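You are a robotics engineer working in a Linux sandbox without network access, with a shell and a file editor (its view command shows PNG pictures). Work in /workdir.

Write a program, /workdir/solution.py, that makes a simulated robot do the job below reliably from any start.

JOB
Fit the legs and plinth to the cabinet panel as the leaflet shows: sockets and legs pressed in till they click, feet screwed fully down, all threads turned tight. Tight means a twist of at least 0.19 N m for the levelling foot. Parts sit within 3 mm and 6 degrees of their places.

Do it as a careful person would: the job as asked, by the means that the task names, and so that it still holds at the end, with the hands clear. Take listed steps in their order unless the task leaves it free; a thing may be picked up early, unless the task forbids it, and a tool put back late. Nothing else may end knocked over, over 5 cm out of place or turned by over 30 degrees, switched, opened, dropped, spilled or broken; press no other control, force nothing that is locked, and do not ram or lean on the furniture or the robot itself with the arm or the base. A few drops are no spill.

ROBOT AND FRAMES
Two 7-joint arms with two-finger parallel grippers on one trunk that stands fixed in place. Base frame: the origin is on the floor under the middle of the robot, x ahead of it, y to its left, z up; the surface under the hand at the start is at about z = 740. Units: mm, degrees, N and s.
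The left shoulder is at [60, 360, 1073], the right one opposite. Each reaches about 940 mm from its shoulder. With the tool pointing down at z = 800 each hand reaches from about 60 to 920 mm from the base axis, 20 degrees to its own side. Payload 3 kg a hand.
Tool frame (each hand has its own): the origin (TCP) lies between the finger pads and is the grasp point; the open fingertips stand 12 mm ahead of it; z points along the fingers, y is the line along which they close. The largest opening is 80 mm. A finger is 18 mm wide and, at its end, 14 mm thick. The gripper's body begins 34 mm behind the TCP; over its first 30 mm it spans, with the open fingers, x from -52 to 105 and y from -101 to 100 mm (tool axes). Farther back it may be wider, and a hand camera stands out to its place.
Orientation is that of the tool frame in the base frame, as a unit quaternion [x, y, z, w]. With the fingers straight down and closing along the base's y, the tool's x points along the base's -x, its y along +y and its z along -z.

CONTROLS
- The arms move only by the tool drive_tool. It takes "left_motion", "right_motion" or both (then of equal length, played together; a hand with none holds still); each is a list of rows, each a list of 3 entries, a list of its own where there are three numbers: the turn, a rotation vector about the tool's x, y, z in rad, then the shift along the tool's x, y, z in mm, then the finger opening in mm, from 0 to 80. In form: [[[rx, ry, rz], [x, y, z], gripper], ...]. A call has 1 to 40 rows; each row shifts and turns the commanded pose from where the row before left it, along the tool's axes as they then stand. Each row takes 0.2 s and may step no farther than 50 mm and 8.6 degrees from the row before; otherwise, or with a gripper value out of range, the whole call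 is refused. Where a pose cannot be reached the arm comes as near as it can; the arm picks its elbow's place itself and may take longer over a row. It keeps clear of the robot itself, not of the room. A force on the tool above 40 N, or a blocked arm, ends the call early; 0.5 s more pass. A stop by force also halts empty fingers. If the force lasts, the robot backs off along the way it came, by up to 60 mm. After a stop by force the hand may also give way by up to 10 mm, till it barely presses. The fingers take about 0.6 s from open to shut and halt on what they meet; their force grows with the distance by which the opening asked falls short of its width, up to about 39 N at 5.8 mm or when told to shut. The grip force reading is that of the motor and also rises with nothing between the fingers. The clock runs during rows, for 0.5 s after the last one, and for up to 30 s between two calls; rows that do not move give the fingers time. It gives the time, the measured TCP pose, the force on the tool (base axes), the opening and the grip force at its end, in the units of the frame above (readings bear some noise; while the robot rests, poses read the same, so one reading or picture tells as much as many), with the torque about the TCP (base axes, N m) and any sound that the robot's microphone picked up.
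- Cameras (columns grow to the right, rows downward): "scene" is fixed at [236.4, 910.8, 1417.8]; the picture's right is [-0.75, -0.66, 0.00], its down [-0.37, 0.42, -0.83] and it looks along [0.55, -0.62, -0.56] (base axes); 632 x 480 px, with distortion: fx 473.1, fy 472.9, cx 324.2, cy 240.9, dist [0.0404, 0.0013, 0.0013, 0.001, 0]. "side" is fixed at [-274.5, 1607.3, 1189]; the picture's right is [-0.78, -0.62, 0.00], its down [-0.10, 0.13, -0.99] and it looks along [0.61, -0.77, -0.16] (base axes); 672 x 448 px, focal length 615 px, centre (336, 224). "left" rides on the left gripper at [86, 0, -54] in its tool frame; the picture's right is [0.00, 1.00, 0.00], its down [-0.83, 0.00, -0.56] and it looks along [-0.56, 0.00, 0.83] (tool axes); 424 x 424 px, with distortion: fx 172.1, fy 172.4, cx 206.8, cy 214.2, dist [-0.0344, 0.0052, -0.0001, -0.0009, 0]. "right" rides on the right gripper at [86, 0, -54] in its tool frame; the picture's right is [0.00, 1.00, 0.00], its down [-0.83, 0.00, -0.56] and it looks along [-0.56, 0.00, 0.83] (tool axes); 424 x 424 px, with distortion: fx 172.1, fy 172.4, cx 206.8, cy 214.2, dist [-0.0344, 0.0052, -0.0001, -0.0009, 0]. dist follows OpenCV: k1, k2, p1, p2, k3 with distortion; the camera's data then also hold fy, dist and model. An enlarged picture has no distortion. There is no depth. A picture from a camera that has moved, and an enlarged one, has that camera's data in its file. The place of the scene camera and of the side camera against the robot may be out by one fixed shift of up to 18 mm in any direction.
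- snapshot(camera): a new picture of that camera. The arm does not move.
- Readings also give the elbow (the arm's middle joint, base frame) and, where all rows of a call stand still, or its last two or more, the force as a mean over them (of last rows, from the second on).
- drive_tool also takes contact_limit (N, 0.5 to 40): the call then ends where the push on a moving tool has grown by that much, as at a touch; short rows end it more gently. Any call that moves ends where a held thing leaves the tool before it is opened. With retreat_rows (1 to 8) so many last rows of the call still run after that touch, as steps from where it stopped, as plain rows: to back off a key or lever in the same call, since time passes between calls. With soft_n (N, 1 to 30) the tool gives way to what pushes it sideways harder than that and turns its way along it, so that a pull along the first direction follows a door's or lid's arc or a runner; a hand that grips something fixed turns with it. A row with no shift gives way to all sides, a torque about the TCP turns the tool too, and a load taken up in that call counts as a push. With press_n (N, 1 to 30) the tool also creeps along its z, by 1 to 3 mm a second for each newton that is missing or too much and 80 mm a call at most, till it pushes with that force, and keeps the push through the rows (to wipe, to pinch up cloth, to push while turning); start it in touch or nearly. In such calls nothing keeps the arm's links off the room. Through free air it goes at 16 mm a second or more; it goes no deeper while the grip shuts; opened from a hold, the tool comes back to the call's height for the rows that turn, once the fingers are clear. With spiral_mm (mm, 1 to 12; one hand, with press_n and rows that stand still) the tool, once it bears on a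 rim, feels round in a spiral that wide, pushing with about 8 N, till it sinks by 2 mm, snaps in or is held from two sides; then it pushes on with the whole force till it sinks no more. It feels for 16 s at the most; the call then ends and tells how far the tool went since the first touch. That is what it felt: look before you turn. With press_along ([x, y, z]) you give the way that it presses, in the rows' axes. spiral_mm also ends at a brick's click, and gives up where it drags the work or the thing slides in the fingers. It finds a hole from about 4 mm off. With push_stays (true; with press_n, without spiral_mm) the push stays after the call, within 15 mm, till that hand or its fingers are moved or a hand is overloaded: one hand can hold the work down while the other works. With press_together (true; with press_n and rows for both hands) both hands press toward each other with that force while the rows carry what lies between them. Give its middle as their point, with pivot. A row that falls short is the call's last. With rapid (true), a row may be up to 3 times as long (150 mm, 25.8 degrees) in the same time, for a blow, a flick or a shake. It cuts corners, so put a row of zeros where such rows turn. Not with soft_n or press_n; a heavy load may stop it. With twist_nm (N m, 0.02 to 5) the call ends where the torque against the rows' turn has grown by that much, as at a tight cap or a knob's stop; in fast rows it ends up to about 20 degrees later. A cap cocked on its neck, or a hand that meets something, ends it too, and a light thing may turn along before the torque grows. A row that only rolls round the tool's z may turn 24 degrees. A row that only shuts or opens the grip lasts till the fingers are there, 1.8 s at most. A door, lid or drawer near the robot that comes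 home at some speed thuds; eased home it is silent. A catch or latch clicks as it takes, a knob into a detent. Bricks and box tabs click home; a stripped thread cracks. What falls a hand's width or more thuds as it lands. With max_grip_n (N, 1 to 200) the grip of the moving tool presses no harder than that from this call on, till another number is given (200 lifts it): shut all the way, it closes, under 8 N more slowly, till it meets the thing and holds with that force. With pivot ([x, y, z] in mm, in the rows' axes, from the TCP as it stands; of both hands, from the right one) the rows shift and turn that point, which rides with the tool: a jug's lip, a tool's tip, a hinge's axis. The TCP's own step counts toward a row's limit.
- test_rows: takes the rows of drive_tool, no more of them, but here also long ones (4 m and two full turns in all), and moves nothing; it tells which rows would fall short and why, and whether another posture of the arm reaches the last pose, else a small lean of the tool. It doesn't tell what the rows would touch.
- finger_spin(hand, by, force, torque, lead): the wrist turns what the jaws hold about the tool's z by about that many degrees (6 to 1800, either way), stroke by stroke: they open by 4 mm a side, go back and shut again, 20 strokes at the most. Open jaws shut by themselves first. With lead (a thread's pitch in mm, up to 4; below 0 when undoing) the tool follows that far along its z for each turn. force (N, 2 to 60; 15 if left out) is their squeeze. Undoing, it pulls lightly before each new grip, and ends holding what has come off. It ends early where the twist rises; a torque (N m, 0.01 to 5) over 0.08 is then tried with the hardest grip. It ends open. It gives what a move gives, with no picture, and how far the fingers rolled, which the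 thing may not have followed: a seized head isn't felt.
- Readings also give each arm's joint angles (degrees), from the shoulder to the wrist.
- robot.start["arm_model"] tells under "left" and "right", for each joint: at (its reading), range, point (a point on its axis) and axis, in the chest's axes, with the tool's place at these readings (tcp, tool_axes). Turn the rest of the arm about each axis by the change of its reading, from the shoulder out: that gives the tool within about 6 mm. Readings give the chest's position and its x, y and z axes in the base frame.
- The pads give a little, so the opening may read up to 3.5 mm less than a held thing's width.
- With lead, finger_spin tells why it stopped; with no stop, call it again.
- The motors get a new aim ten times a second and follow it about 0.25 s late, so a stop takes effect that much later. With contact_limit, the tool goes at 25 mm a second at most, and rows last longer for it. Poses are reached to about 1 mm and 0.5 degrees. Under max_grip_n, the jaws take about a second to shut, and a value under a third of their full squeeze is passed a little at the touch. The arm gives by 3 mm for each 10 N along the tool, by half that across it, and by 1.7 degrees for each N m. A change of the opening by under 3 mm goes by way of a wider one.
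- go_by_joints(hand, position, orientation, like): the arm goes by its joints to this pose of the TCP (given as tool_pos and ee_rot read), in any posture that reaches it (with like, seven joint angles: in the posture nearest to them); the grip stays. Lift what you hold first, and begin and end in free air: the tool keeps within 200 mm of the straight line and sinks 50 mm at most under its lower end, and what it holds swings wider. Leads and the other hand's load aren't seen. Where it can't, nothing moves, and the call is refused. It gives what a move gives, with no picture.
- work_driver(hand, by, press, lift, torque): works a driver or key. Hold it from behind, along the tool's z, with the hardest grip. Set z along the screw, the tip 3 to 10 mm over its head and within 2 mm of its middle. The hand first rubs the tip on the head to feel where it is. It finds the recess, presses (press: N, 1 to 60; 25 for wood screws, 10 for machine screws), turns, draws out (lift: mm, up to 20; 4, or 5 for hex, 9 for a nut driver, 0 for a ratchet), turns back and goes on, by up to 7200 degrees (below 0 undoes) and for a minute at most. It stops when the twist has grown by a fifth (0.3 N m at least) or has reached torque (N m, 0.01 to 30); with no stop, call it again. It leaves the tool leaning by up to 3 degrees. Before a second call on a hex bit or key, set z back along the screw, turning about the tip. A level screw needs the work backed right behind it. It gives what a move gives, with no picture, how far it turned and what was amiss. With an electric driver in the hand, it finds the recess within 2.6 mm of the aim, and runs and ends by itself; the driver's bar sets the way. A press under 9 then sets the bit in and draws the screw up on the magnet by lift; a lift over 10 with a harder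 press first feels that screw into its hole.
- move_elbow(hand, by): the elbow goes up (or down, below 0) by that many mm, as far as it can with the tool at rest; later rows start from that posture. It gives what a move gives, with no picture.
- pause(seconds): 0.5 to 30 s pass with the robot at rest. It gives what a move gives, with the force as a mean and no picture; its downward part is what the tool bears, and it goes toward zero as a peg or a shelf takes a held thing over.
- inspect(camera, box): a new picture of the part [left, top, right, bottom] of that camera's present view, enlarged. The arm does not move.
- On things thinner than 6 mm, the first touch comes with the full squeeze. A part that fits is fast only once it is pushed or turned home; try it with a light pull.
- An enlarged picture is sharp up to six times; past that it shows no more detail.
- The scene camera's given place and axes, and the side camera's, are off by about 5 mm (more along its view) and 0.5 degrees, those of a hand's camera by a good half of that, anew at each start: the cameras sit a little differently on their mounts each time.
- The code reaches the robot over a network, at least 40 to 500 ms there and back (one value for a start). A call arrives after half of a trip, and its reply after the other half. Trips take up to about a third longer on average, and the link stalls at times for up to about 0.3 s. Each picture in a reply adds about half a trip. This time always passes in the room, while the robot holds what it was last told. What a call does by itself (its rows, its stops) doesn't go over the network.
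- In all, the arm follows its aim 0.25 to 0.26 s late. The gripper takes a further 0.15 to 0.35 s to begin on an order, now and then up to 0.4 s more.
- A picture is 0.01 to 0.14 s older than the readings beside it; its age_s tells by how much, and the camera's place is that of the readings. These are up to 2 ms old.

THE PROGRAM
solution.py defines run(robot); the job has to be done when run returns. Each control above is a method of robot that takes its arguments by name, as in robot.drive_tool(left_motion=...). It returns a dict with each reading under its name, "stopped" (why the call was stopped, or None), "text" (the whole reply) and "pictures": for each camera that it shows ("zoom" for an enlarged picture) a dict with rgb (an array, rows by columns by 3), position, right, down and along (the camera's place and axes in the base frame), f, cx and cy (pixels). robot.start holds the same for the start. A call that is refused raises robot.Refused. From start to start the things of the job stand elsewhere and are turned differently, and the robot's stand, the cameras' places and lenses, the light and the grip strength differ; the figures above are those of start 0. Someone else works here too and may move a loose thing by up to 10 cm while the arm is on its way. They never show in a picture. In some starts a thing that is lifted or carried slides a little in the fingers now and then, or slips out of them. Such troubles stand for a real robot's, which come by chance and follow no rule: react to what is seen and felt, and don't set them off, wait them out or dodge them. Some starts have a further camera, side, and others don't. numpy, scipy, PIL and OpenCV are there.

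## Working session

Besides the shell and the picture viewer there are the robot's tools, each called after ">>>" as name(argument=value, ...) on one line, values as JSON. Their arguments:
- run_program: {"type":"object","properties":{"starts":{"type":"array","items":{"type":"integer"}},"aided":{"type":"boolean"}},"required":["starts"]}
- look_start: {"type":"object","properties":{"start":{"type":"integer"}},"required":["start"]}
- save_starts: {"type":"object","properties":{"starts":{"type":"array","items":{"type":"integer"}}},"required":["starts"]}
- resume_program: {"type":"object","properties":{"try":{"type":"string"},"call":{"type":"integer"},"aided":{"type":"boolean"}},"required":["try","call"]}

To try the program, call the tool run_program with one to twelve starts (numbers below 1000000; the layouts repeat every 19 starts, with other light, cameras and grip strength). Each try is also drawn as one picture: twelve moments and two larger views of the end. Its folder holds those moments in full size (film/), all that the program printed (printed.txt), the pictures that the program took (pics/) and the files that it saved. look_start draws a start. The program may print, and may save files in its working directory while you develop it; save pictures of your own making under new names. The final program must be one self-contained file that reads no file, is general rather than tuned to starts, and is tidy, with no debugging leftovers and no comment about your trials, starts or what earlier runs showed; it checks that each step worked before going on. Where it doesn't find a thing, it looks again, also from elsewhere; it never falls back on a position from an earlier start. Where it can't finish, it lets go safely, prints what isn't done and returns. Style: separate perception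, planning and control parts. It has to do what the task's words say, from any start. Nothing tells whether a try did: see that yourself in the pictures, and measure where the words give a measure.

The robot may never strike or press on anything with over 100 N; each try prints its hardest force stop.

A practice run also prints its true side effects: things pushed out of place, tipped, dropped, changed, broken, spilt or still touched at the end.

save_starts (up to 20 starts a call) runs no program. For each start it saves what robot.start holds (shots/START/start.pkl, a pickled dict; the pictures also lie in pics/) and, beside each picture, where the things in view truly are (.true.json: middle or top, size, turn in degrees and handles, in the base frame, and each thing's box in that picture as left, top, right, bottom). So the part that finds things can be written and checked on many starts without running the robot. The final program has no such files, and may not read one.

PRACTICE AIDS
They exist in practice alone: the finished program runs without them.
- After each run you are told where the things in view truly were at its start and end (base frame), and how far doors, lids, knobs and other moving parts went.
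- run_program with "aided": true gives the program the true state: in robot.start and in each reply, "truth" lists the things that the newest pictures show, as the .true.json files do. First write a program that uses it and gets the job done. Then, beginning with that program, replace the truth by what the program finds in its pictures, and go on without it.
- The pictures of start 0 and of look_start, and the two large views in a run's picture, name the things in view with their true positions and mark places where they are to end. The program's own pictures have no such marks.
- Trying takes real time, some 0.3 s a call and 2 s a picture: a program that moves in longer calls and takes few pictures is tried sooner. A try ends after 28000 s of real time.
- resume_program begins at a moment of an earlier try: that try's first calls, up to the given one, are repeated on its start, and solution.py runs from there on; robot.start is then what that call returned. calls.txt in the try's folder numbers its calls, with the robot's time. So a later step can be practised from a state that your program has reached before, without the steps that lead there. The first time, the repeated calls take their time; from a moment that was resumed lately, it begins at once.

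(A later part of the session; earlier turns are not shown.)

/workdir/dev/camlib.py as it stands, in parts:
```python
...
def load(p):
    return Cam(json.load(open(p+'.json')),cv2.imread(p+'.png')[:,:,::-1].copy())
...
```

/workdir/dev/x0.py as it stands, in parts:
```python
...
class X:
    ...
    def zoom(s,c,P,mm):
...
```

View /tmp/m.jpg

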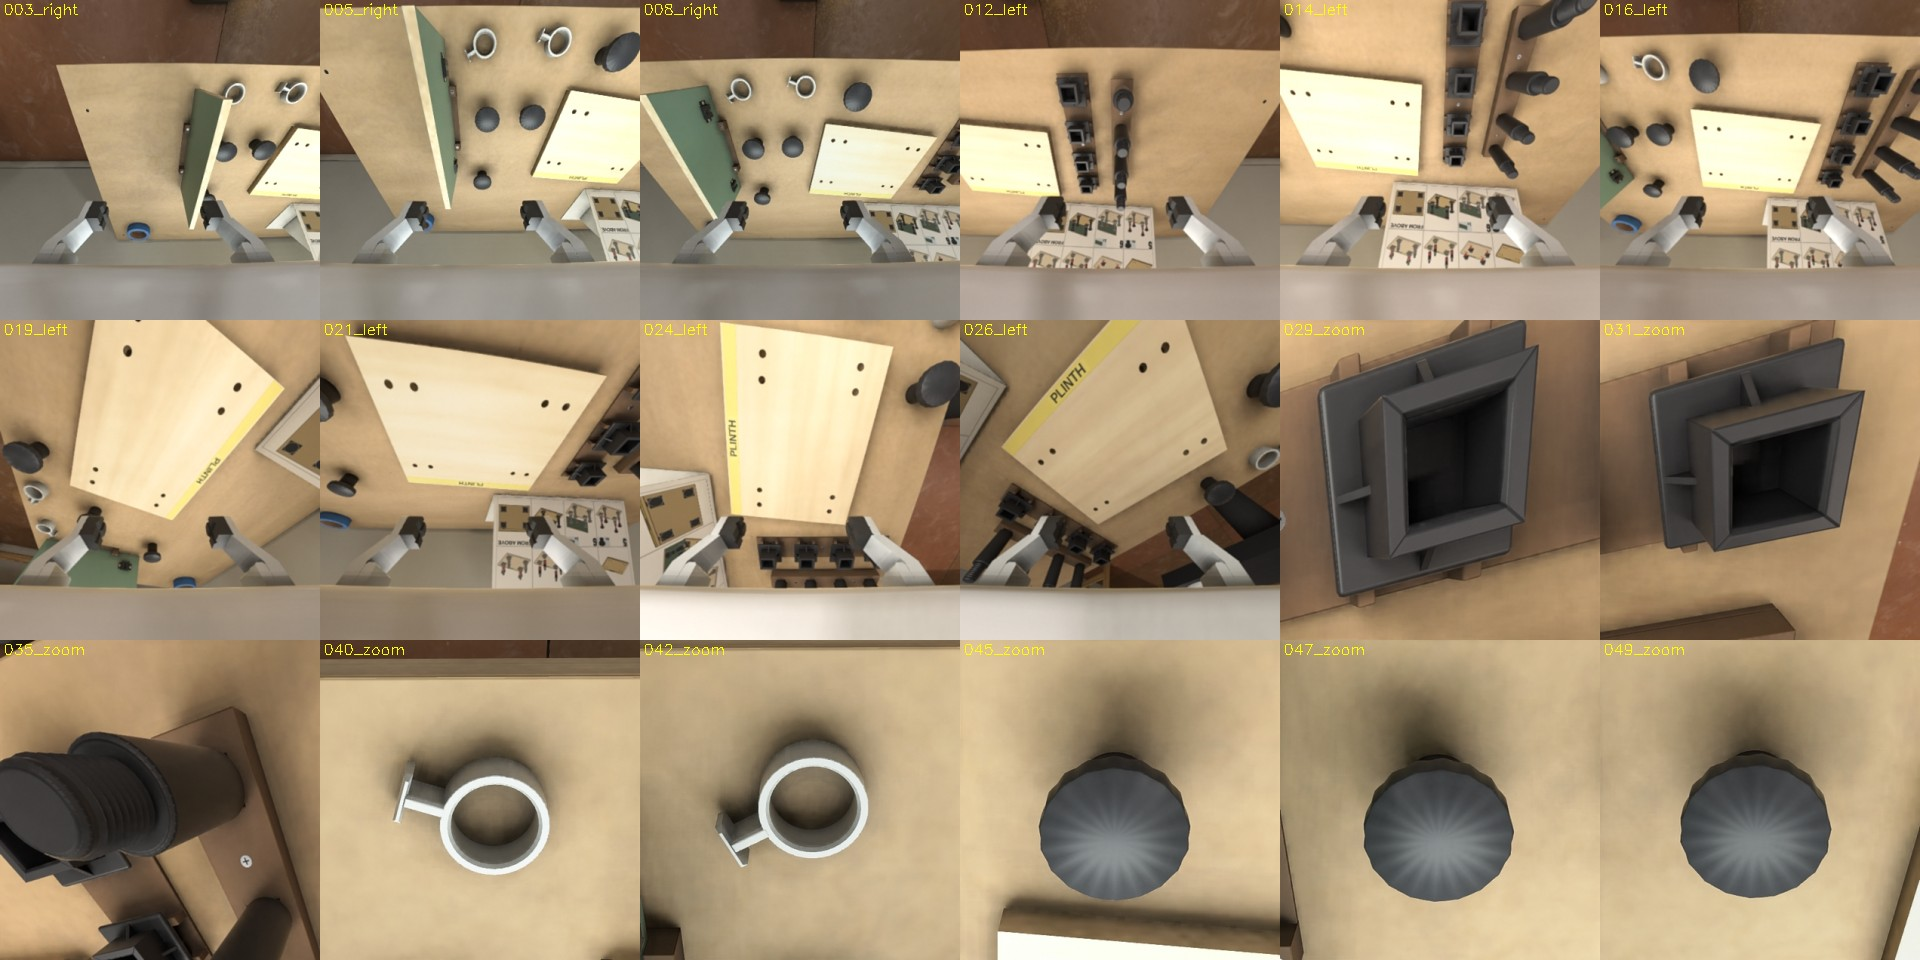

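```bash
cd /workdir; ls; ls dev runs; cat dev/x0.py; cat dev/camlib.py; cat dev/mont.py
```

```text
dev
pics
runs
shots
solution.py
start0
dev:
camlib.py
e1.py
mont.py
x0.py

runs:
002_start0
003_start0
004_start0
005_start0
006_start0
007_start9
008_start9
009_start0
010_start3
010_start9
011_start0
011_start1
011_start11
011_start12
011_start14
011_start15
011_start17
011_start2
011_start4
011_start5
011_start6
011_start8
import time
import numpy as np
from scipy.spatial.transform import Rotation as Rot
np.set_printoptions(suppress=True, precision=2, linewidth=200)
def down(yaw=0.0, tilt=0.0):
    return Rot.from_euler('z', yaw, degrees=True) * Rot.from_euler('y', -tilt, degrees=True) * Rot.from_quat([0,1,0,0])
class X:
    def __init__(s, robot):
        s.r = robot; s.last = dict(robot.start); s.grip={'left':80,'right':80}
        s.cmd={h:s.pose(h) for h in s.grip}
        s.n=0
    def pose(s, h):
        return np.array(s.last[h+'_tool_pos']), Rot.from_quat(s.last[h+'_ee_rot'])
    def call(s, name, **k):
        t=time.time()
        r = getattr(s.r, name)(**k); s.n+=1
        if 'left_tool_pos' in r or 'right_tool_pos' in r: s.last = {**s.last, **r}
        s.dt=time.time()-t
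        return r
    def rows(s, h, pts, step=45, astep=8):
        p, R = s.cmd[h]; rows=[]
        for q, Q in pts:
            q=np.array(q,float)
            rv=(R.inv()*Q).as_rotvec()
            n=int(max(1,np.ceil(np.linalg.norm(q-p)/step),np.ceil(np.degrees(np.linalg.norm(rv))/astep)))
            d=(q-p)/n
            for i in range(n):
                rows.append([list(map(float,rv/n)), list(map(float,R.inv().apply(d))), s.grip[h]])
                R=R*Rot.from_rotvec(rv/n)
            p=q
        return rows
    def report(s,h,r,tag=''):
        q,Q=s.pose(h); p,R=s.cmd[h]
        extra=[l[:230] for l in r['text'].split('\n') if not l.startswith(('stopped','left_','right_','chest','clock','left joints','right joints'))]
        print(s.n,tag,h,np.array(p),'err',q-p,np.degrees((Q*R.inv()).as_rotvec()),'F',r[h+'_force'],'M',r[h+'_moment'],'w',r[h+'_width'],r[h+'_grasp_force'],(r['stopped'] or '')[:230],'t',r['clock'],round(s.dt,1), extra)
    def go(s, h, p, R=None, step=45, hold=0, **k):
        if R is None: R=s.cmd[h][1]
        rows=s.rows(h,[(p,R)],step)+[[[0,0,0],[0,0,0],s.grip[h]]]*hold
        r=s.call('drive_tool', **{h+'_motion':rows}, **k)
        s.cmd[h]=(np.array(p,float),R)
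        s.report(h,r,'go')
        if r['stopped'] or 'press_n' in k: s.cmd[h]=s.pose(h)
        return r
    def still(s,h,n=1,grip=None,**k):
        if grip is not None: s.grip[h]=grip
        r=s.call('drive_tool', **{h+'_motion':[[[0,0,0],[0,0,0],s.grip[h]]]*n}, **k)
        s.report(h,r,'still')
        if r['stopped'] or 'press_n' in k: s.cmd[h]=s.pose(h)
        return r
    def pause(s,h,t=0.5):
        r=s.call('pause',seconds=t); s.report(h,r,'pause'); return r
    def snap(s,c):
        r=s.call('snapshot',camera=c); print(s.n,'snap',c); return r['pictures'][c]
    def zoom(s,c,P,mm):
        if c in s.grip:
            p,R=s.pose(c); pos=p+R.apply([86,0,-54]); ax=R.apply([[0,1,0],[-.827,0,-.562],[-.562,0,.827]]); d=s.r.start['pictures'].get(c) or dict(f=172.1,cx=207,cy=214,rgb=np.zeros((424,424)))
        else:
            d=s.r.start['pictures'].get(c) or s.cams[c]; pos=d['position']; ax=np.array([d['right'],d['down'],d['along']])
        v=ax@(np.array(P)-pos); u=d['f']*v[:2]/v[2]+[d['cx'],d['cy']]; w=d['f']*mm/np.linalg.norm(v)/2
        H,W=d['rgb'].shape[:2]
        box=[max(0,u[0]-w),max(0,u[1]-w),min(W,u[0]+w),min(H,u[1]+w)]
        r=s.call('inspect',camera=c,box=[int(round(b)) for b in box]); print(s.n,'zoom',c,P,r['text'],round(s.dt,1)); return r['pictures']['zoom']
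    def settle(s,h,p,R,n=3,tol=.3):
        p=np.array(p,float)
        for i in range(n):
            q,Q=s.pose(h)
            if np.linalg.norm((q-p)[:2])<tol: break
            c,C=s.cmd[h]
            s.go(h,c+(p-q)*.8,C)
            print('   off',s.pose(h)[0]-p)
    def dz(s,h,d,step=45,**k):
        return s.go(h,s.cmd[h][0]+[0,0,d],None,step,**k)
    def truth(s,name):
        r=s.call('snapshot',camera='scene')
        T=[t for t in r['truth'] if name in t['name']]
        for t in T: print('  truth',t['name'],t['centre'],t['yaw'],t['tilt'],t['foot_top_z'],{k:v for k,v in t.items() if k not in('name','centre','yaw','tilt','foot_top_z','size')})
        return T
def onpanel(t,u,v):
    a=np.radians(t['yaw']); return np.array(t['centre'][:2])+u*np.array([np.cos(a),np.sin(a)])+v*np.array([-np.sin(a),np.cos(a)])
def sync(x,h): x.cmd[h]=x.pose(h)
def near(T,p): return min(T,key=lambda t:np.linalg.norm(np.array(t['centre'][:2])-p[:2]))
def quiet(x,name):
    r=x.call('snapshot',camera='scene'); return [t for t in r['truth'] if name in t['name']]
def show(x,name,p):
    t=near(quiet(x,name),np.array(p)); print('   TRUTH',t['name'],t['centre'],t['yaw'],t['tilt'],t['foot_top_z']); return t
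import numpy as np, cv2, json, glob
class Cam:
    def __init__(s,d,rgb=None):
        s.rgb=d['rgb'] if rgb is None else rgb
        s.pos=np.array(d['position'],float)
        A=np.array([d['right'],d['down'],d['along']],float); u,_,v=np.linalg.svd(A); s.A=u@v
        s.f=np.array([d['f'],d.get('fy',d['f'])]); s.c=np.array([d['cx'],d['cy']]); s.k=np.array(d.get('dist',[0]*5),float)
    def project(s,P):
        v=(np.asarray(P,float)-s.pos)@s.A.T
        x=v[...,0]/v[...,2]; y=v[...,1]/v[...,2]; k1,k2,p1,p2,k3=s.k; r=x*x+y*y
        g=1+r*(k1+r*(k2+r*k3))
        return np.stack([x*g+2*p1*x*y+p2*(r+2*x*x), y*g+p1*(r+2*y*y)+2*p2*x*y],-1)*s.f+s.c
    def ray(s,uv):
        uv=np.asarray(uv,float); K=np.array([[s.f[0],0,s.c[0]],[0,s.f[1],s.c[1]],[0,0,1]])
        n=cv2.undistortPointsIter(uv.reshape(-1,1,2),K,s.k,None,None,(3,30,1e-9)).reshape(uv.shape)
        return np.concatenate([n,np.ones(uv.shape[:-1]+(1,))],-1)@s.A
    def onz(s,uv,z):
        d=s.ray(uv); return s.pos+d*((z-s.pos[2])/d[...,2:3])
def load(p):
    return Cam(json.load(open(p+'.json')),cv2.imread(p+'.png')[:,:,::-1].copy())
def ortho(c,O,U,V,half,res,grid=5,gamma=1.0):
    a=np.arange(-half,half,res); X,Y=np.meshgrid(a,a)
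    P=np.array(O)+X[...,None]*np.array(U)+Y[...,None]*np.array(V)
    uv=c.project(P).astype(np.float32)
    im=cv2.remap(c.rgb,uv[...,0],uv[...,1],cv2.INTER_CUBIC)[:,:,::-1].copy()
    im=(255*(im/255.)**gamma).astype(np.uint8)
    ov=im.copy()
    for g in np.arange(-(half//grid)*grid,half,grid):
        i=int(round((g+half)/res)); col=(0,0,255) if g==0 else (0,255,255)
        cv2.line(ov,(i,0),(i,im.shape[0]),col,1); cv2.line(ov,(0,i),(im.shape[1],i),col,1)
    im=cv2.addWeighted(im,.8,ov,.2,0)
    for g in np.arange(-(half//grid)*grid,half,grid*2):
        i=int(round((g+half)/res)); cv2.putText(im,str(int(g)),(i,12),0,.4,(0,0,255));cv2.putText(im,str(int(g)),(0,i),0,.4,(0,0,255))
    return im
import sys,glob,cv2,numpy as np,os
def mont(files,out,cols=4,size=424):
    L=[]
    for f in files:
        im=cv2.imread(f); h,w=im.shape[:2]; s=size/max(h,w)
        im=cv2.resize(im,(int(w*s),int(h*s)),interpolation=cv2.INTER_AREA)
        c=np.zeros((size,size,3),np.uint8); c[:im.shape[0],:im.shape[1]]=im
        cv2.putText(c,os.path.basename(f)[:-4],(3,14),0,0.5,(0,255,255),1); L.append(c)
    while len(L)%cols: L.append(L[0]*0)
    cv2.imwrite(out,np.vstack([np.hstack(L[i:i+cols]) for i in range(0,len(L),cols)]),[cv2.IMWRITE_JPEG_QUALITY,90])
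if __name__=='__main__':
    d=sys.argv[1] if sys.argv[1]!='-' else sorted(glob.glob('/workdir/runs/*'))[-1]
    a=int(sys.argv[2]) if len(sys.argv)>2 else 1; b=int(sys.argv[3]) if len(sys.argv)>3 else 99999
    fs=[f for f in sorted(glob.glob(d+'/pics/*.png'),key=lambda f:int(os.path.basename(f).split('_')[0])) if a<=int(os.path.basename(f).split('_')[0])<=b]
    mont(fs,'/tmp/m.jpg',int(sys.argv[4]) if len(sys.argv)>4 else 4,int(sys.argv[5]) if len(sys.argv)>5 else 424); print(len(fs))
```

```bash
cd /workdir; cat dev/e1.py; ls runs/011_start0 runs/011_start0/pics; cat shots/0/pics/000_scene.true.json | head -c 5000
```

```text
import json, builtins
def look(P,yaw,h,ahead=15,tilt=0):
    R=down(yaw,tilt); u=np.array([np.cos(np.radians(yaw)),np.sin(np.radians(yaw)),0])
    cam=np.array(P,float)-u*h*np.tan(np.radians(ahead+tilt))+[0,0,h]
    return cam-R.apply([86,0,-54]),R
def run(robot):
    global print
    print=lambda *a,**k:None
    x=X(robot); L='left'; Rr='right'
    T=robot.start['truth']; json.dump(T,open('truth.json','w'))
    pn=[t for t in T if 'panel' in t['name']][0]
    x.go(L,[600,450,1020],down(0))
    for p in ([650,-300,1000],[730,-150,1000],[660,-20,1000]):
        x.go(Rr,p,down(0),hold=1); x.snap(Rr)
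    x.go(Rr,[420,-520,1080],down(0))
    for p in ([660,520,1000],[760,380,1000],[680,200,1000]):
        x.go(L,p,down(0),hold=1); x.snap(L)
    for yaw,h,tilt in ((-70,210,0),(0,200,15),(90,230,-15),(150,210,0)):
        x.go(L,*look([*pn['centre'][:2],758],yaw,h,20,tilt),hold=2); x.snap(L)
    x.go(L,*look([695,430,788],90,165,10),hold=2); x.zoom(L,[695,430,775],110)
    x.go(L,[611,430,840],down(90),hold=2); x.zoom(L,[611,430,775],110)
    x.go(L,[611,430,940],down(90))
    x.go(L,[613,530,910],down(0),hold=2); x.zoom(L,[613,530,815],150)
    x.go(L,[600,450,1020],down(0))
    x.go(Rr,[600,-100,1000],down(0))
    for t in T:
        if 'clip' in t['name'] or ('foot' in t['name'] and t['centre'][0]<830):
            c=t['centre']; p,R=look([c[0],c[1],760],0,210,25); 
            x.go(Rr,p,R,hold=2); x.zoom(Rr,c,120)
runs/011_start0:
calls.txt
film
film.png
pics
printed.txt
solution.py
truth.json

runs/011_start0/pics:
000_left.json
000_left.png
000_right.json
000_right.png
000_scene.json
000_scene.png
000_side.json
000_side.png
003_right.json
003_right.png
006_right.json
006_right.png
008_right.json
008_right.png
012_left.json
012_left.png
014_left.json
014_left.png
017_left.json
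017_left.png
019_left.json
019_left.png
022_left.json
022_left.png
024_left.json
024_left.png
027_left.json
027_left.png
029_zoom.json
029_zoom.png
032_zoom.json
032_zoom.png
036_zoom.json
036_zoom.png
041_zoom.json
041_zoom.png
043_zoom.json
043_zoom.png
046_zoom.json
046_zoom.png
048_zoom.json
048_zoom.png
050_zoom.json
050_zoom.png
{"time_s": 0.0, "things": [{"name": "cabinet bottom panel", "centre": [765.0, 187.0, 749.0], "size": [300.0, 240.0, 18.0], "yaw": -80.0, "tilt": 0, "foot_top_z": [740.0, 758.0], "box": [275, 221, 429, 328]}, {"name": "plinth clip", "centre": [579.0, -23.0, 749.0], "size": [58.0, 42.0, 18.0], "yaw": -91.0, "tilt": 0, "foot_top_z": [740.0, 758.0], "box": [460, 251, 482, 269]}, {"name": "plinth clip", "centre": [586.0, -149.0, 749.0], "size": [58.0, 42.0, 18.0], "yaw": -93.0, "tilt": 0, "foot_top_z": [740.0, 758.0], "box": [482, 230, 502, 246]}, {"name": "cabinet plinth", "centre": [732.0, -207.0, 816.0], "size": [18.0, 300.0, 140.0], "yaw": -90.0, "tilt": 0, "foot_top_z": [746.0, 886.0], "box": [407, 149, 518, 230]}, {"name": "leg socket", "centre": [611.0, 430.0, 767.0], "size": [54.0, 54.0, 41.0], "yaw": -90.0, "tilt": 0, "foot_top_z": [747.0, 788.0], "box": [319, 336, 360, 373]}, {"name": "leg tube", "centre": [613.0, 530.0, 806.0], "size": [32.0, 32.0, 123.0], "yaw": -90.0, "tilt": 0, "foot_top_z": [745.0, 868.0], "box": [289, 340, 310, 397]}, {"name": "levelling foot", "centre": [697.0, -37.0, 762.0], "size": [54.0, 54.0, 44.0], "yaw": -77.0, "tilt": 0, "foot_top_z": [740.0, 784.0], "box": [422, 222, 444, 245]}, {"name": "leg socket", "centre": [695.0, 430.0, 767.0], "size": [54.0, 54.0, 41.0], "yaw": -90.0, "tilt": 0, "foot_top_z": [747.0, 788.0], "box": [286, 314, 325, 349]}, {"name": "leg tube", "centre": [689.0, 530.0, 806.0], "size":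 [32.0, 32.0, 123.0], "yaw": -90.0, "tilt": 0, "foot_top_z": [745.0, 868.0], "box": [258, 318, 278, 372]}, {"name": "levelling foot", "centre": [711.0, -141.0, 762.0], "size": [54.0, 54.0, 44.0], "yaw": -85.0, "tilt": 0, "foot_top_z": [740.0, 784.0], "box": [438, 205, 460, 227]}, {"name": "leg socket", "centre": [779.0, 430.0, 767.0], "size": [54.0, 54.0, 41.0], "yaw": -90.0, "tilt": 0, "foot_top_z": [747.0, 788.0], "box": [257, 295, 294, 327]}, {"name": "leg tube", "centre": [765.0, 530.0, 806.0], "size": [32.0, 32.0, 123.0], "yaw": -90.0, "tilt": 0, "foot_top_z": [745.0, 868.0], "box": [229, 297, 250, 350]}, {"name": "levelling foot", "centre": [842.0, -39.0, 762.0], "size": [54.0, 54.0, 44.0], "yaw": -101.0, "tilt": 0, "foot_top_z": [740.0, 784.0], "box": [376, 203, 396, 225]}, {"name": "leg socket", "centre": [863.0, 430.0, 767.0], "size": [54.0, 54.0, 41.0], "yaw": -90.0, "tilt": 0, "foot_top_z": [747.0, 788.0], "box": [230, 278, 266, 307]}, {"name": "leg tube", "centre": [841.0, 530.0, 806.0], "size": [32.0, 32.0, 123.0], "yaw": -90.0, "tilt": 0, "foot_top_z": [745.0, 868.0], "box": [202, 279, 224, 331]}, {"name": "levelling foot", "centre": [821.0, -125.0, 762.0], "size": [54.0, 54.0, 44.0], "yaw": -77.0, "tilt": 0, "foot_top_z": [740.0, 784.0], "box": [400, 194, 420, 215]}]}
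```

View /workdir/start0/pics/000_scene.png

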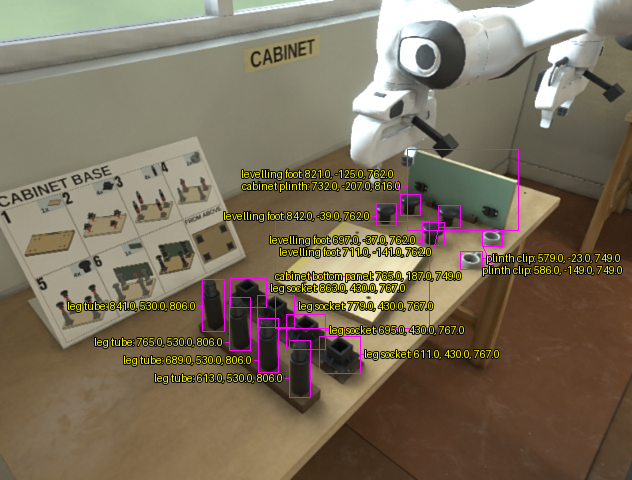

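```bash
cd /workdir; python dev/mont.py runs/011_start0 1 60 4 424; ls runs/002_start0/pics runs/003_start0/pics | head -60
```

```text
18
runs/002_start0/pics:
000_left.json
000_left.png
000_right.json
000_right.png
000_scene.json
000_scene.png
000_side.json
000_side.png
001_zoom.json
001_zoom.png
002_zoom.json
002_zoom.png
003_zoom.json
003_zoom.png
004_zoom.json
004_zoom.png
005_zoom.json
005_zoom.png
006_zoom.json
006_zoom.png
007_zoom.json
007_zoom.png
008_zoom.json
008_zoom.png
009_zoom.json
009_zoom.png
010_zoom.json
010_zoom.png

runs/003_start0/pics:
000_left.json
000_left.png
000_right.json
000_right.png
000_scene.json
000_scene.png
000_side.json
000_side.png
007_left.json
007_left.png
```

View /tmp/m.jpg

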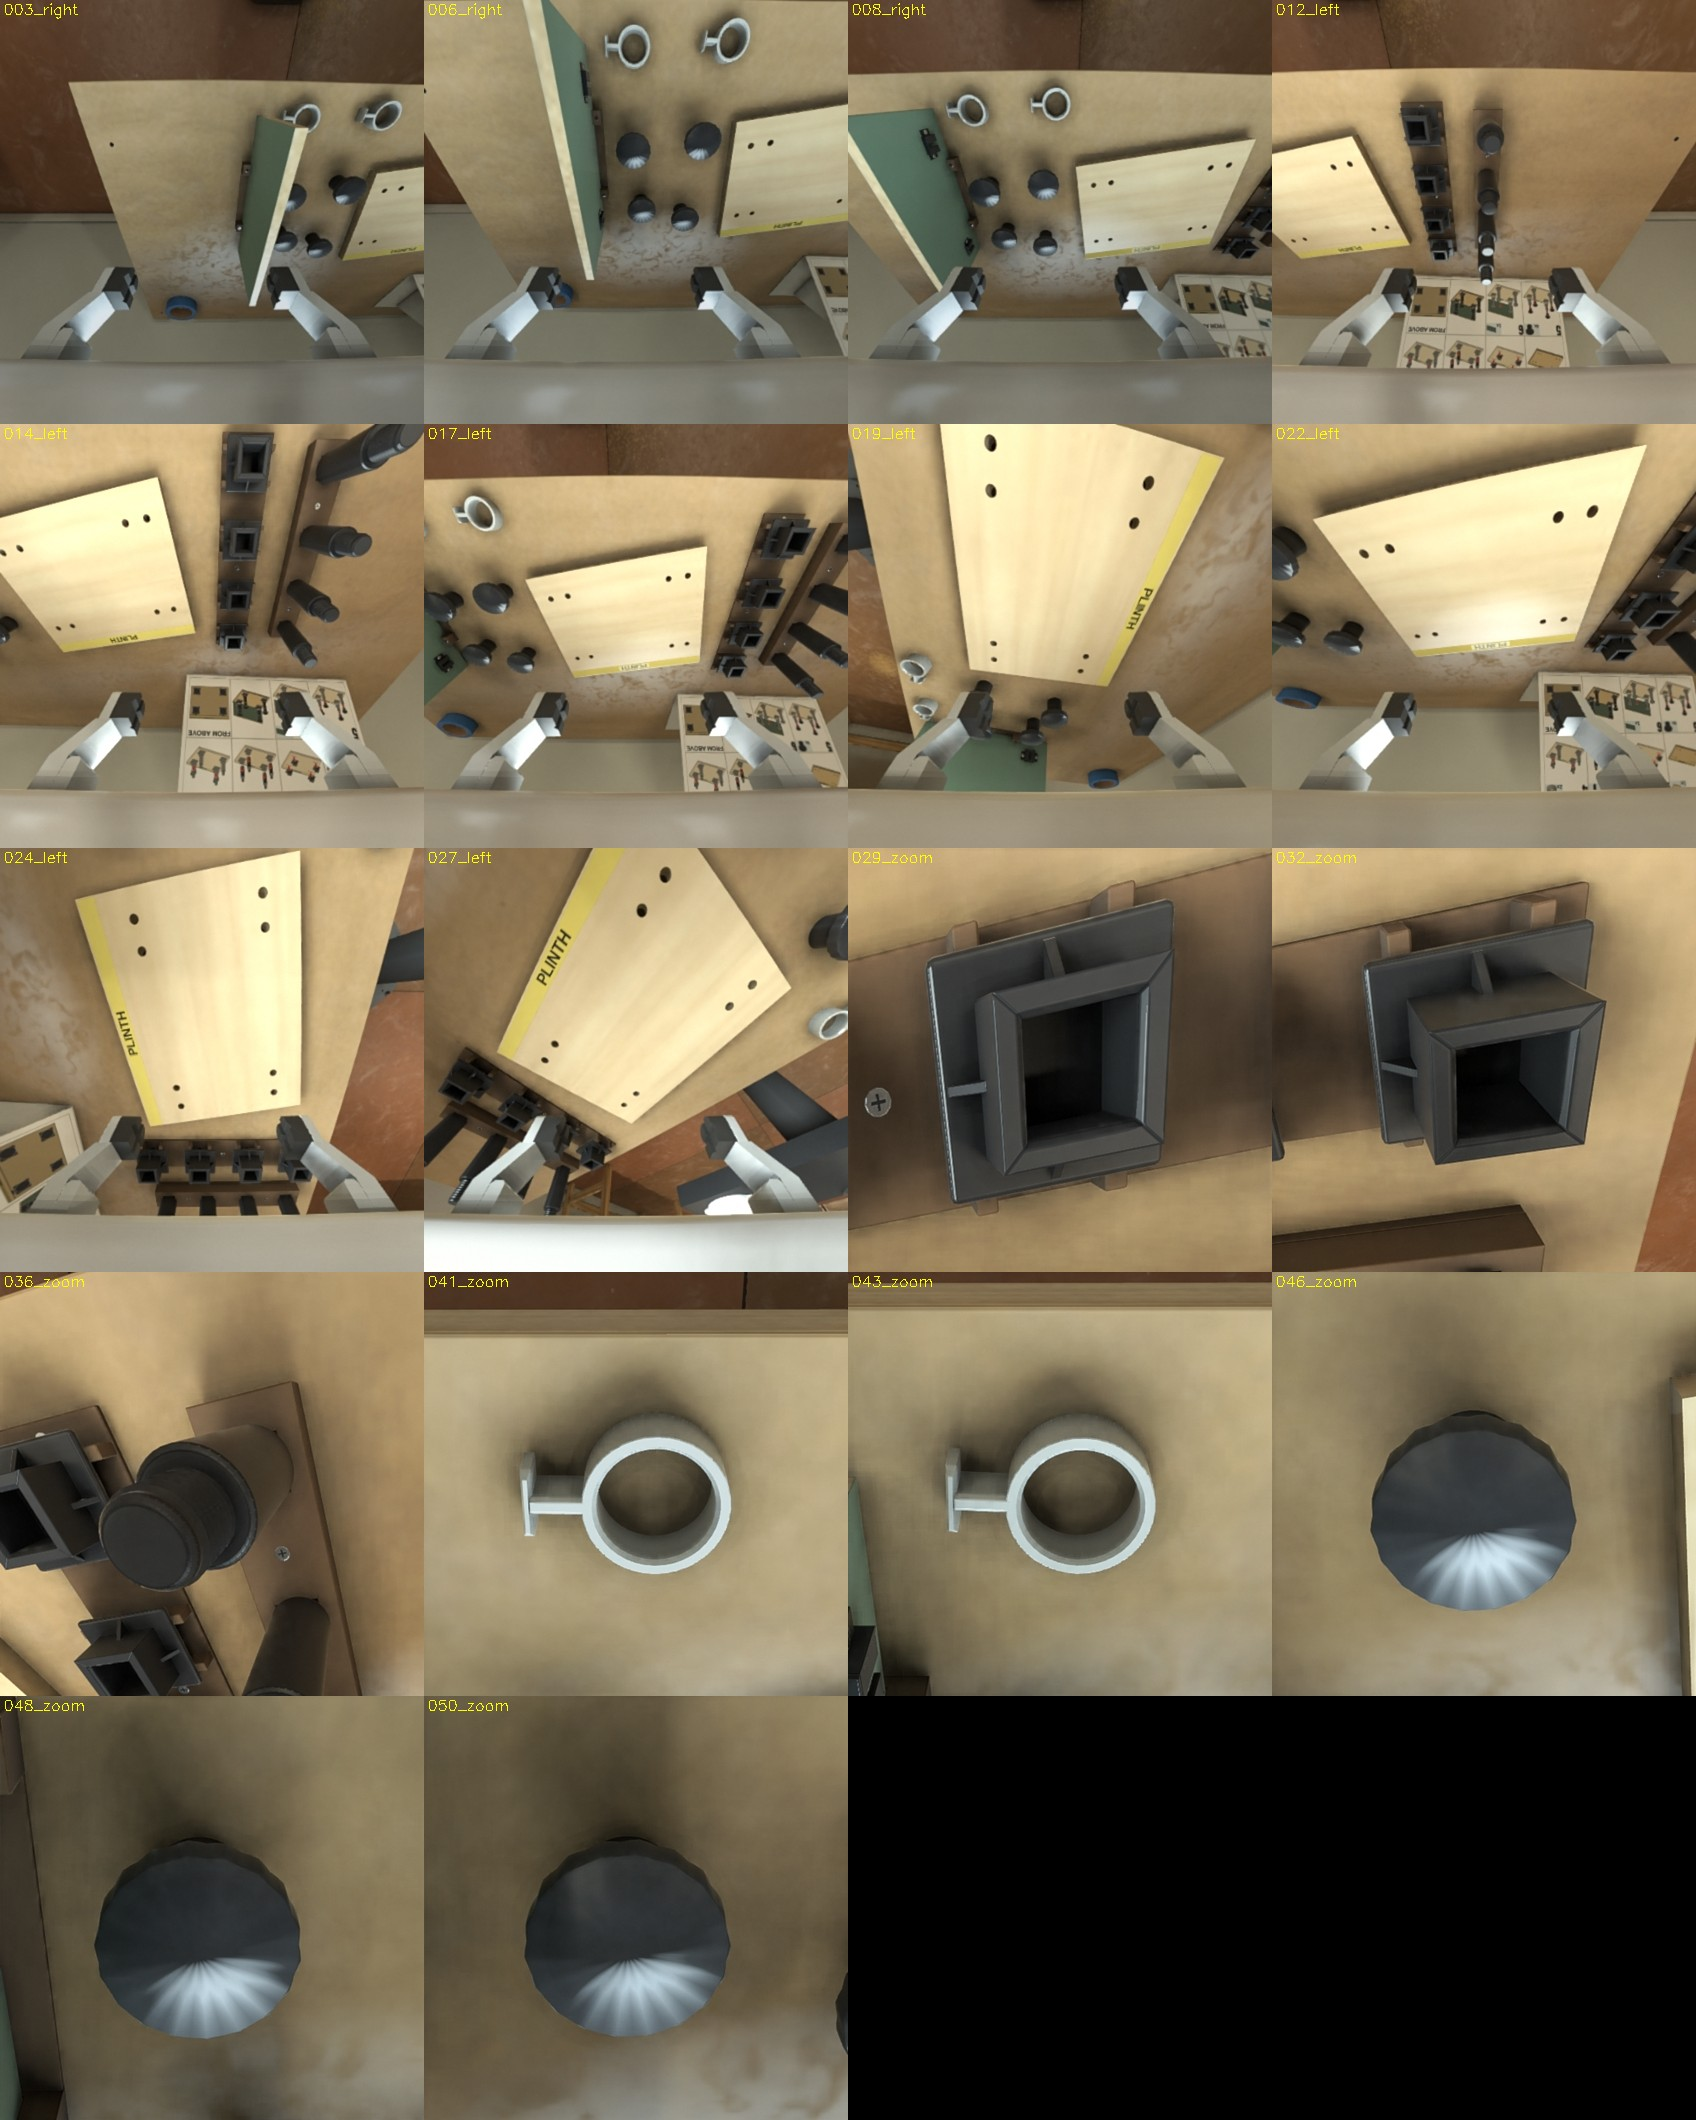

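```bash
cd /workdir; python - <<'E'
import pickle,json,numpy as np
np.set_printoptions(suppress=True,precision=1,linewidth=200)
s=pickle.load(open('shots/0/start.pkl','rb'))
print([k for k in s])
for h in ('left','right'):
    m=s['arm_model'][h]; print(h, {k:v for k,v in m.items() if k!='joints'})
    for j in m.get('joints',[]): print('  ',j)
print({k:v for k,v in s['pictures']['left'].items() if k!='rgb'})
print(open('runs/011_start0/pics/029_zoom.json').read())
E
python -c "
import cv2;print(cv2.imread('/workdir/runs/011_start0/pics/029_zoom.png').shape)"
for s in 5 8; do echo $s; cut -c1-150 runs/011_start$s/calls.txt | sed -n 17,36p; done
```

```text
['stopped', 'text', 'clock', 'left_tool_pos', 'left_ee_rot', 'left_force', 'left_moment', 'left_width', 'left_grasp_force', 'left_joint angles', 'left_elbow', 'right_tool_pos', 'right_ee_rot', 'right_force', 'right_moment', 'right_width', 'right_grasp_force', 'right_joint angles', 'right_elbow', 'chest position', 'chest axes', 'pictures', 'arm_model']
left {'at': [6.67, 10.54, 4.52, 106.85, -0.93, 62.64, 11.55], 'range': [[-164.0, 164.0], [-99.0, 99.0], [-164.0, 164.0], [6.0, 174.0], [-164.0, 164.0], [-33.0, 179.0], [-209.0, 119.0]], 'point': [[60.0, 360.0, 0.0], [60.0, 360.0, 0.0], [117.4, 353.3, 310.7], [197.0, 337.4, 295.6], [568.5, 262.9, 192.4], [568.5, 262.9, 192.4], [654.8, 245.3, 85.4]], 'axis': [[0.0, 0.0, -1.0], [0.1162, 0.9932, 0.0], [-0.1817, 0.0213, -0.9831], [0.1928, 0.9811, -0.0144], [-0.8702, 0.1777, 0.4596], [0.2001, 0.9798, 0.0], [0.0, 0.0, 1.0]], 'slides': [False, False, False, False, False, False, False], 'tcp': [654.8, 245.3, -14.6], 'tool_axes': [[-1.0, -0.0001, 0.0], [-0.0001, 1.0, 0.0], [0.0, 0.0, -1.0]]}
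right {'at': [13.99, -7.11, 5.74, 127.01, 0.82, 60.08, 19.28], 'range': [[-164.0, 164.0], [-99.0, 99.0], [-164.0, 164.0], [6.0, 174.0], [-164.0, 164.0], [-33.0, 179.0], [-209.0, 119.0]], 'point': [[60.0, -360.0, 0.0], [60.0, -360.0, 0.0], [22.0, -369.5, 313.6], [99.1, -341.8, 323.7], [451.7, -217.2, 203.6], [451.7, -217.2, 203.6], [534.7, -188.1, 96.6]], 'axis': [[0.0, 0.0, 1.0], [-0.2418, 0.9703, 0.0], [-0.1201, -0.0299, 0.9923], [-0.3368, 0.9415, -0.0124], [0.818, 0.2861, -0.499], [-0.3301, 0.9439, 0.0001], [-0.0002, 0.0, -1.0]], 'slides': [False, False, False, False, False, False, False], 'tcp': [534.7, -188.1, -3.4], 'tool_axes': [[-1.0, 0.0, 0.0002], [0.0, 1.0, 0.0], [-0.0002, 0.0, -1.0]]}
{'position': array([ 568.4,  245.2, 1112.2]), 'right': array([ 0.,  1., -0.]), 'down': array([0.8, 0. , 0.6]), 'along': array([ 0.6, -0. , -0.8]), 'f': 172.1, 'cx': 206.8, 'cy': 214.2, 'fy': 172.4, 'dist': array([-0.,  0., -0., -0.,  0.]), 'model': 'radial', 'age_s': 0.051}
{"position": [734.4, 418.6, 941.4], "right": [-0.9801, 0.1958, -0.03], "down": [0.1513, 0.8379, 0.5244], "along": [0.1279, 0.5094, -0.851], "f": 630.5, "cx": 1.5, "cy": 593.3, "age_s": 0.034}
(424, 424, 3)
5
17 21.9 s drive_tool
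18 22.0 s snapshot
19 25.4 s drive_tool
20 25.5 s snapshot
21 28.0 s drive_tool
22 28.1 s snapshot
23 30.7 s drive_tool
24 30.9 s inspect
25 32.5 s drive_tool
26 32.6 s inspect
27 33.9 s drive_tool
28 37.2 s drive_tool
29 37.4 s inspect
30 38.9 s drive_tool
31 42.5 s drive_tool
32 44.8 s drive_tool
33 44.9 s inspect
34 46.5 s drive_tool
35 46.6 s inspect
36 48.8 s drive_tool
8
17 27.9 s drive_tool
18 28.1 s snapshot
19 31.9 s drive_tool
20 32.2 s snapshot
21 35.1 s drive_tool
22 35.4 s snapshot
23 38.4 s drive_tool
24 38.7 s inspect
25 40.4 s drive_tool
26 40.7 s inspect
27 42.4 s drive_tool
28 46.1 s drive_tool
29 46.4 s inspect
30 48.1 s drive_tool
31 51.2 s drive_tool
32 53.7 s drive_tool
33 54.0 s inspect
34 56.0 s drive_tool
35 56.3 s inspect
36 58.7 s drive_tool
```

```bash
cd /workdir; python - <<'E'
import json,glob,numpy as np
np.set_printoptions(suppress=True,precision=2,linewidth=200)
for s in (0,5,8):
    print(s)
    for f in sorted(glob.glob(f'runs/011_start{s}/pics/*left.json'))[4:]+sorted(glob.glob(f'runs/011_start{s}/pics/*zoom.json'))[:3]:
        d=json.load(open(f)); print(f[-14:],np.array(d['position']),np.array(d['right']),np.array(d['along']))
for s in range(19):
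    T=json.load(open(f'shots/{s}/pics/000_scene.true.json'))['things']
    seen={}
    for f in glob.glob(f'shots/{s}/pics/*.true.json'):
        for t in json.load(open(f))['things']: seen[(t['name'],tuple(t['centre']))]=t
    T=list(seen.values())
    g=lambda n:[(int(t['centre'][0]),int(t['centre'][1]))+((int(t['yaw']),) if n!='foot' else ()) for t in T if n in t['name']]
    print(s,g('panel')[0],'F',sorted(g('foot')),'C',sorted(g('clip')))
E
```

```text
0
/019_left.json [738.1 259.2 966.4] [ 0.94  0.34 -0.  ] [ 0.19 -0.53 -0.83]
/022_left.json [623.8 186.7 956.9] [-0.  1. -0.] [ 0.76 -0.   -0.66]
/024_left.json [764.6 166.2 987.2] [-1.  0.  0.] [-0.    0.33 -0.94]
/027_left.json [820.2 145.  970.4] [-0.66 -0.75  0.02] [-0.4   0.33 -0.85]
/029_zoom.json [734.4 418.6 941.4] [-0.98  0.2  -0.03] [ 0.13  0.51 -0.85]
/032_zoom.json [643.6 377.  881.8] [-0.98  0.2  -0.03] [ 0.13  0.51 -0.85]
/036_zoom.json [596.9 577.3 942.1] [ 0.19  0.98 -0.04] [ 0.57 -0.15 -0.81]
5
/019_left.json [775.1 261.6 967.7] [ 0.94  0.34 -0.  ] [ 0.19 -0.53 -0.83]
/021_left.json [660.4 189.6 956.5] [ 0.  1. -0.] [ 0.76 -0.   -0.65]
/024_left.json [800.5 168.4 987.8] [-1.  0. -0.] [ 0.    0.33 -0.95]
/026_left.json [853.3 146.  971.8] [-0.69 -0.72  0.03] [-0.39  0.34 -0.86]
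/029_zoom.json [751.8 430.7 936.8] [-0.97  0.24 -0.04] [ 0.15  0.49 -0.86]
/031_zoom.json [655.5 390.9 882.2] [-0.97  0.24 -0.04] [ 0.16  0.51 -0.84]
/035_zoom.json [618.1 597.1 934.3] [ 0.24  0.97 -0.05] [ 0.56 -0.19 -0.8 ]
8
/019_left.json [782.5 272.4 967.1] [ 0.94  0.35 -0.  ] [ 0.19 -0.53 -0.83]
/022_left.json [669.9 202.3 957.7] [ 0.  1. -0.] [ 0.76 -0.   -0.66]
/024_left.json [810.1 180.6 987.4] [-1.  0.  0.] [-0.    0.33 -0.94]
/027_left.json [863.5 159.3 972.6] [-0.7  -0.71  0.03] [-0.38  0.34 -0.86]
/029_zoom.json [747.7 433.6 939. ] [-0.97  0.25 -0.04] [ 0.16  0.49 -0.86]
/032_zoom.json [676.5 408.5 895.8] [-0.97  0.25 -0.03] [ 0.16  0.5  -0.85]
/036_zoom.json [527.3 528.8 963.3] [ 0.  1. -0.] [ 0.57 -0.   -0.82]
0 (765, 187, -80) F [(697, -37), (711, -141), (821, -125), (842, -39)] C [(579, -23, -91), (586, -149, -93)]
1 (797, 197, -83) F [(594, 101), (687, -21), (816, -23), (898, -105)] C [(588, -37, -70), (590, -133, -101)]
2 (737, 215, -97) F [(700, -127), (711, -35), (791, -39), (872, -106)] C [(587, -17, -76), (589, -142, -101)]
3 (760, 213, -96) F [(694, -13), (714, -95), (779, -7), (866, -140)] C [(606, -37, -70), (620, -128, -82)]
4 (738, 176, -89) F [(685, -23), (688, -98), (770, -30), (835, -146)] C [(577, -4, -87), (610, -89, -74)]
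5 (800, 189, -96) F [(603, 105), (716, -26), (720, -124), (904, -130)] C [(585, -5, -107), (595, -138, -62)]
6 (805, 175, -89) F [(697, -29), (710, -126), (780, -34), (891, -44)] C [(598, -38, -100), (600, 77, -128)]
7 (788, 216, -100) F [(680, -131), (695, -40), (827, -29), (841, -113)] C [(602, -142, -104), (619, -12, -119)]
8 (810, 202, -82) F [(611, 74), (681, -134), (693, -38), (800, -23)] C [(575, -117, -88), (589, -8, -90)]
9 (717, 208, -101) F [(696, -131), (718, -20), (792, -14), (887, -17)] C [(616, -117, -91), (634, -14, -93)]
10 (778, 227, -85) F [(707, 19), (720, -139), (742, -61), (868, -50)] C [(592, -29, -65), (623, -126, -97)]
11 (759, 192, -76) F [(686, -133), (701, -37), (793, -32), (878, -143)] C [(611, -141, -91), (614, -32, -105)]
12 (795, 231, -90) F [(705, -19), (713, -123), (842, 23), (873, -63)] C [(604, 92, -90), (606, -17, -93)]
13 (762, 216, -85) F [(700, -132), (710, -21), (803, -144), (869, 2)] C [(599, -135, -78), (605, -16, -84)]
14 (797, 216, -93) F [(700, -38), (716, -115), (810, -124), (816, -35)] C [(595, -13, -115), (644, -128, -87)]
15 (775, 194, -77) F [(680, -28), (698, -112), (805, -35), (892, -73)] C [(595, -29, -94), (614, -126, -100)]
16 (741, 190, -98) F [(706, -124), (706, -34), (862, -135), (871, -28)] C [(578, -42, -87), (599, -135, -77)]
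17 (762, 203, -107) F [(678, -142), (680, -20), (833, -30), (877, -125)] C [(593, -96, -104), (746, -109, -90)]
18 (748, 188, -81) F [(690, -122), (708, -34), (789, -122), (823, -27)] C [(579, -147, -98), (619, -47, -96)]
```

```bash
cd /workdir; cat > /tmp/t1.py <<'E'
import sys; sys.path.insert(0,'dev')
from camlib import *
rows=[]
for s in (1,5,12,17):
    fs=sorted(glob.glob(f'runs/011_start{s}/pics/*right.json'))[1:]+sorted(glob.glob(f'runs/011_start{s}/pics/*left.json'))[1:4]
    ims=[load(f[:-5]).rgb for f in (fs[1],fs[2],fs[3],fs[4])]
    rows.append(np.hstack([im[:340,:,::-1] for im in ims]))
cv2.imwrite('/tmp/m.jpg',np.vstack(rows))
E
python /tmp/t1.py
```

```text
(no output)
```

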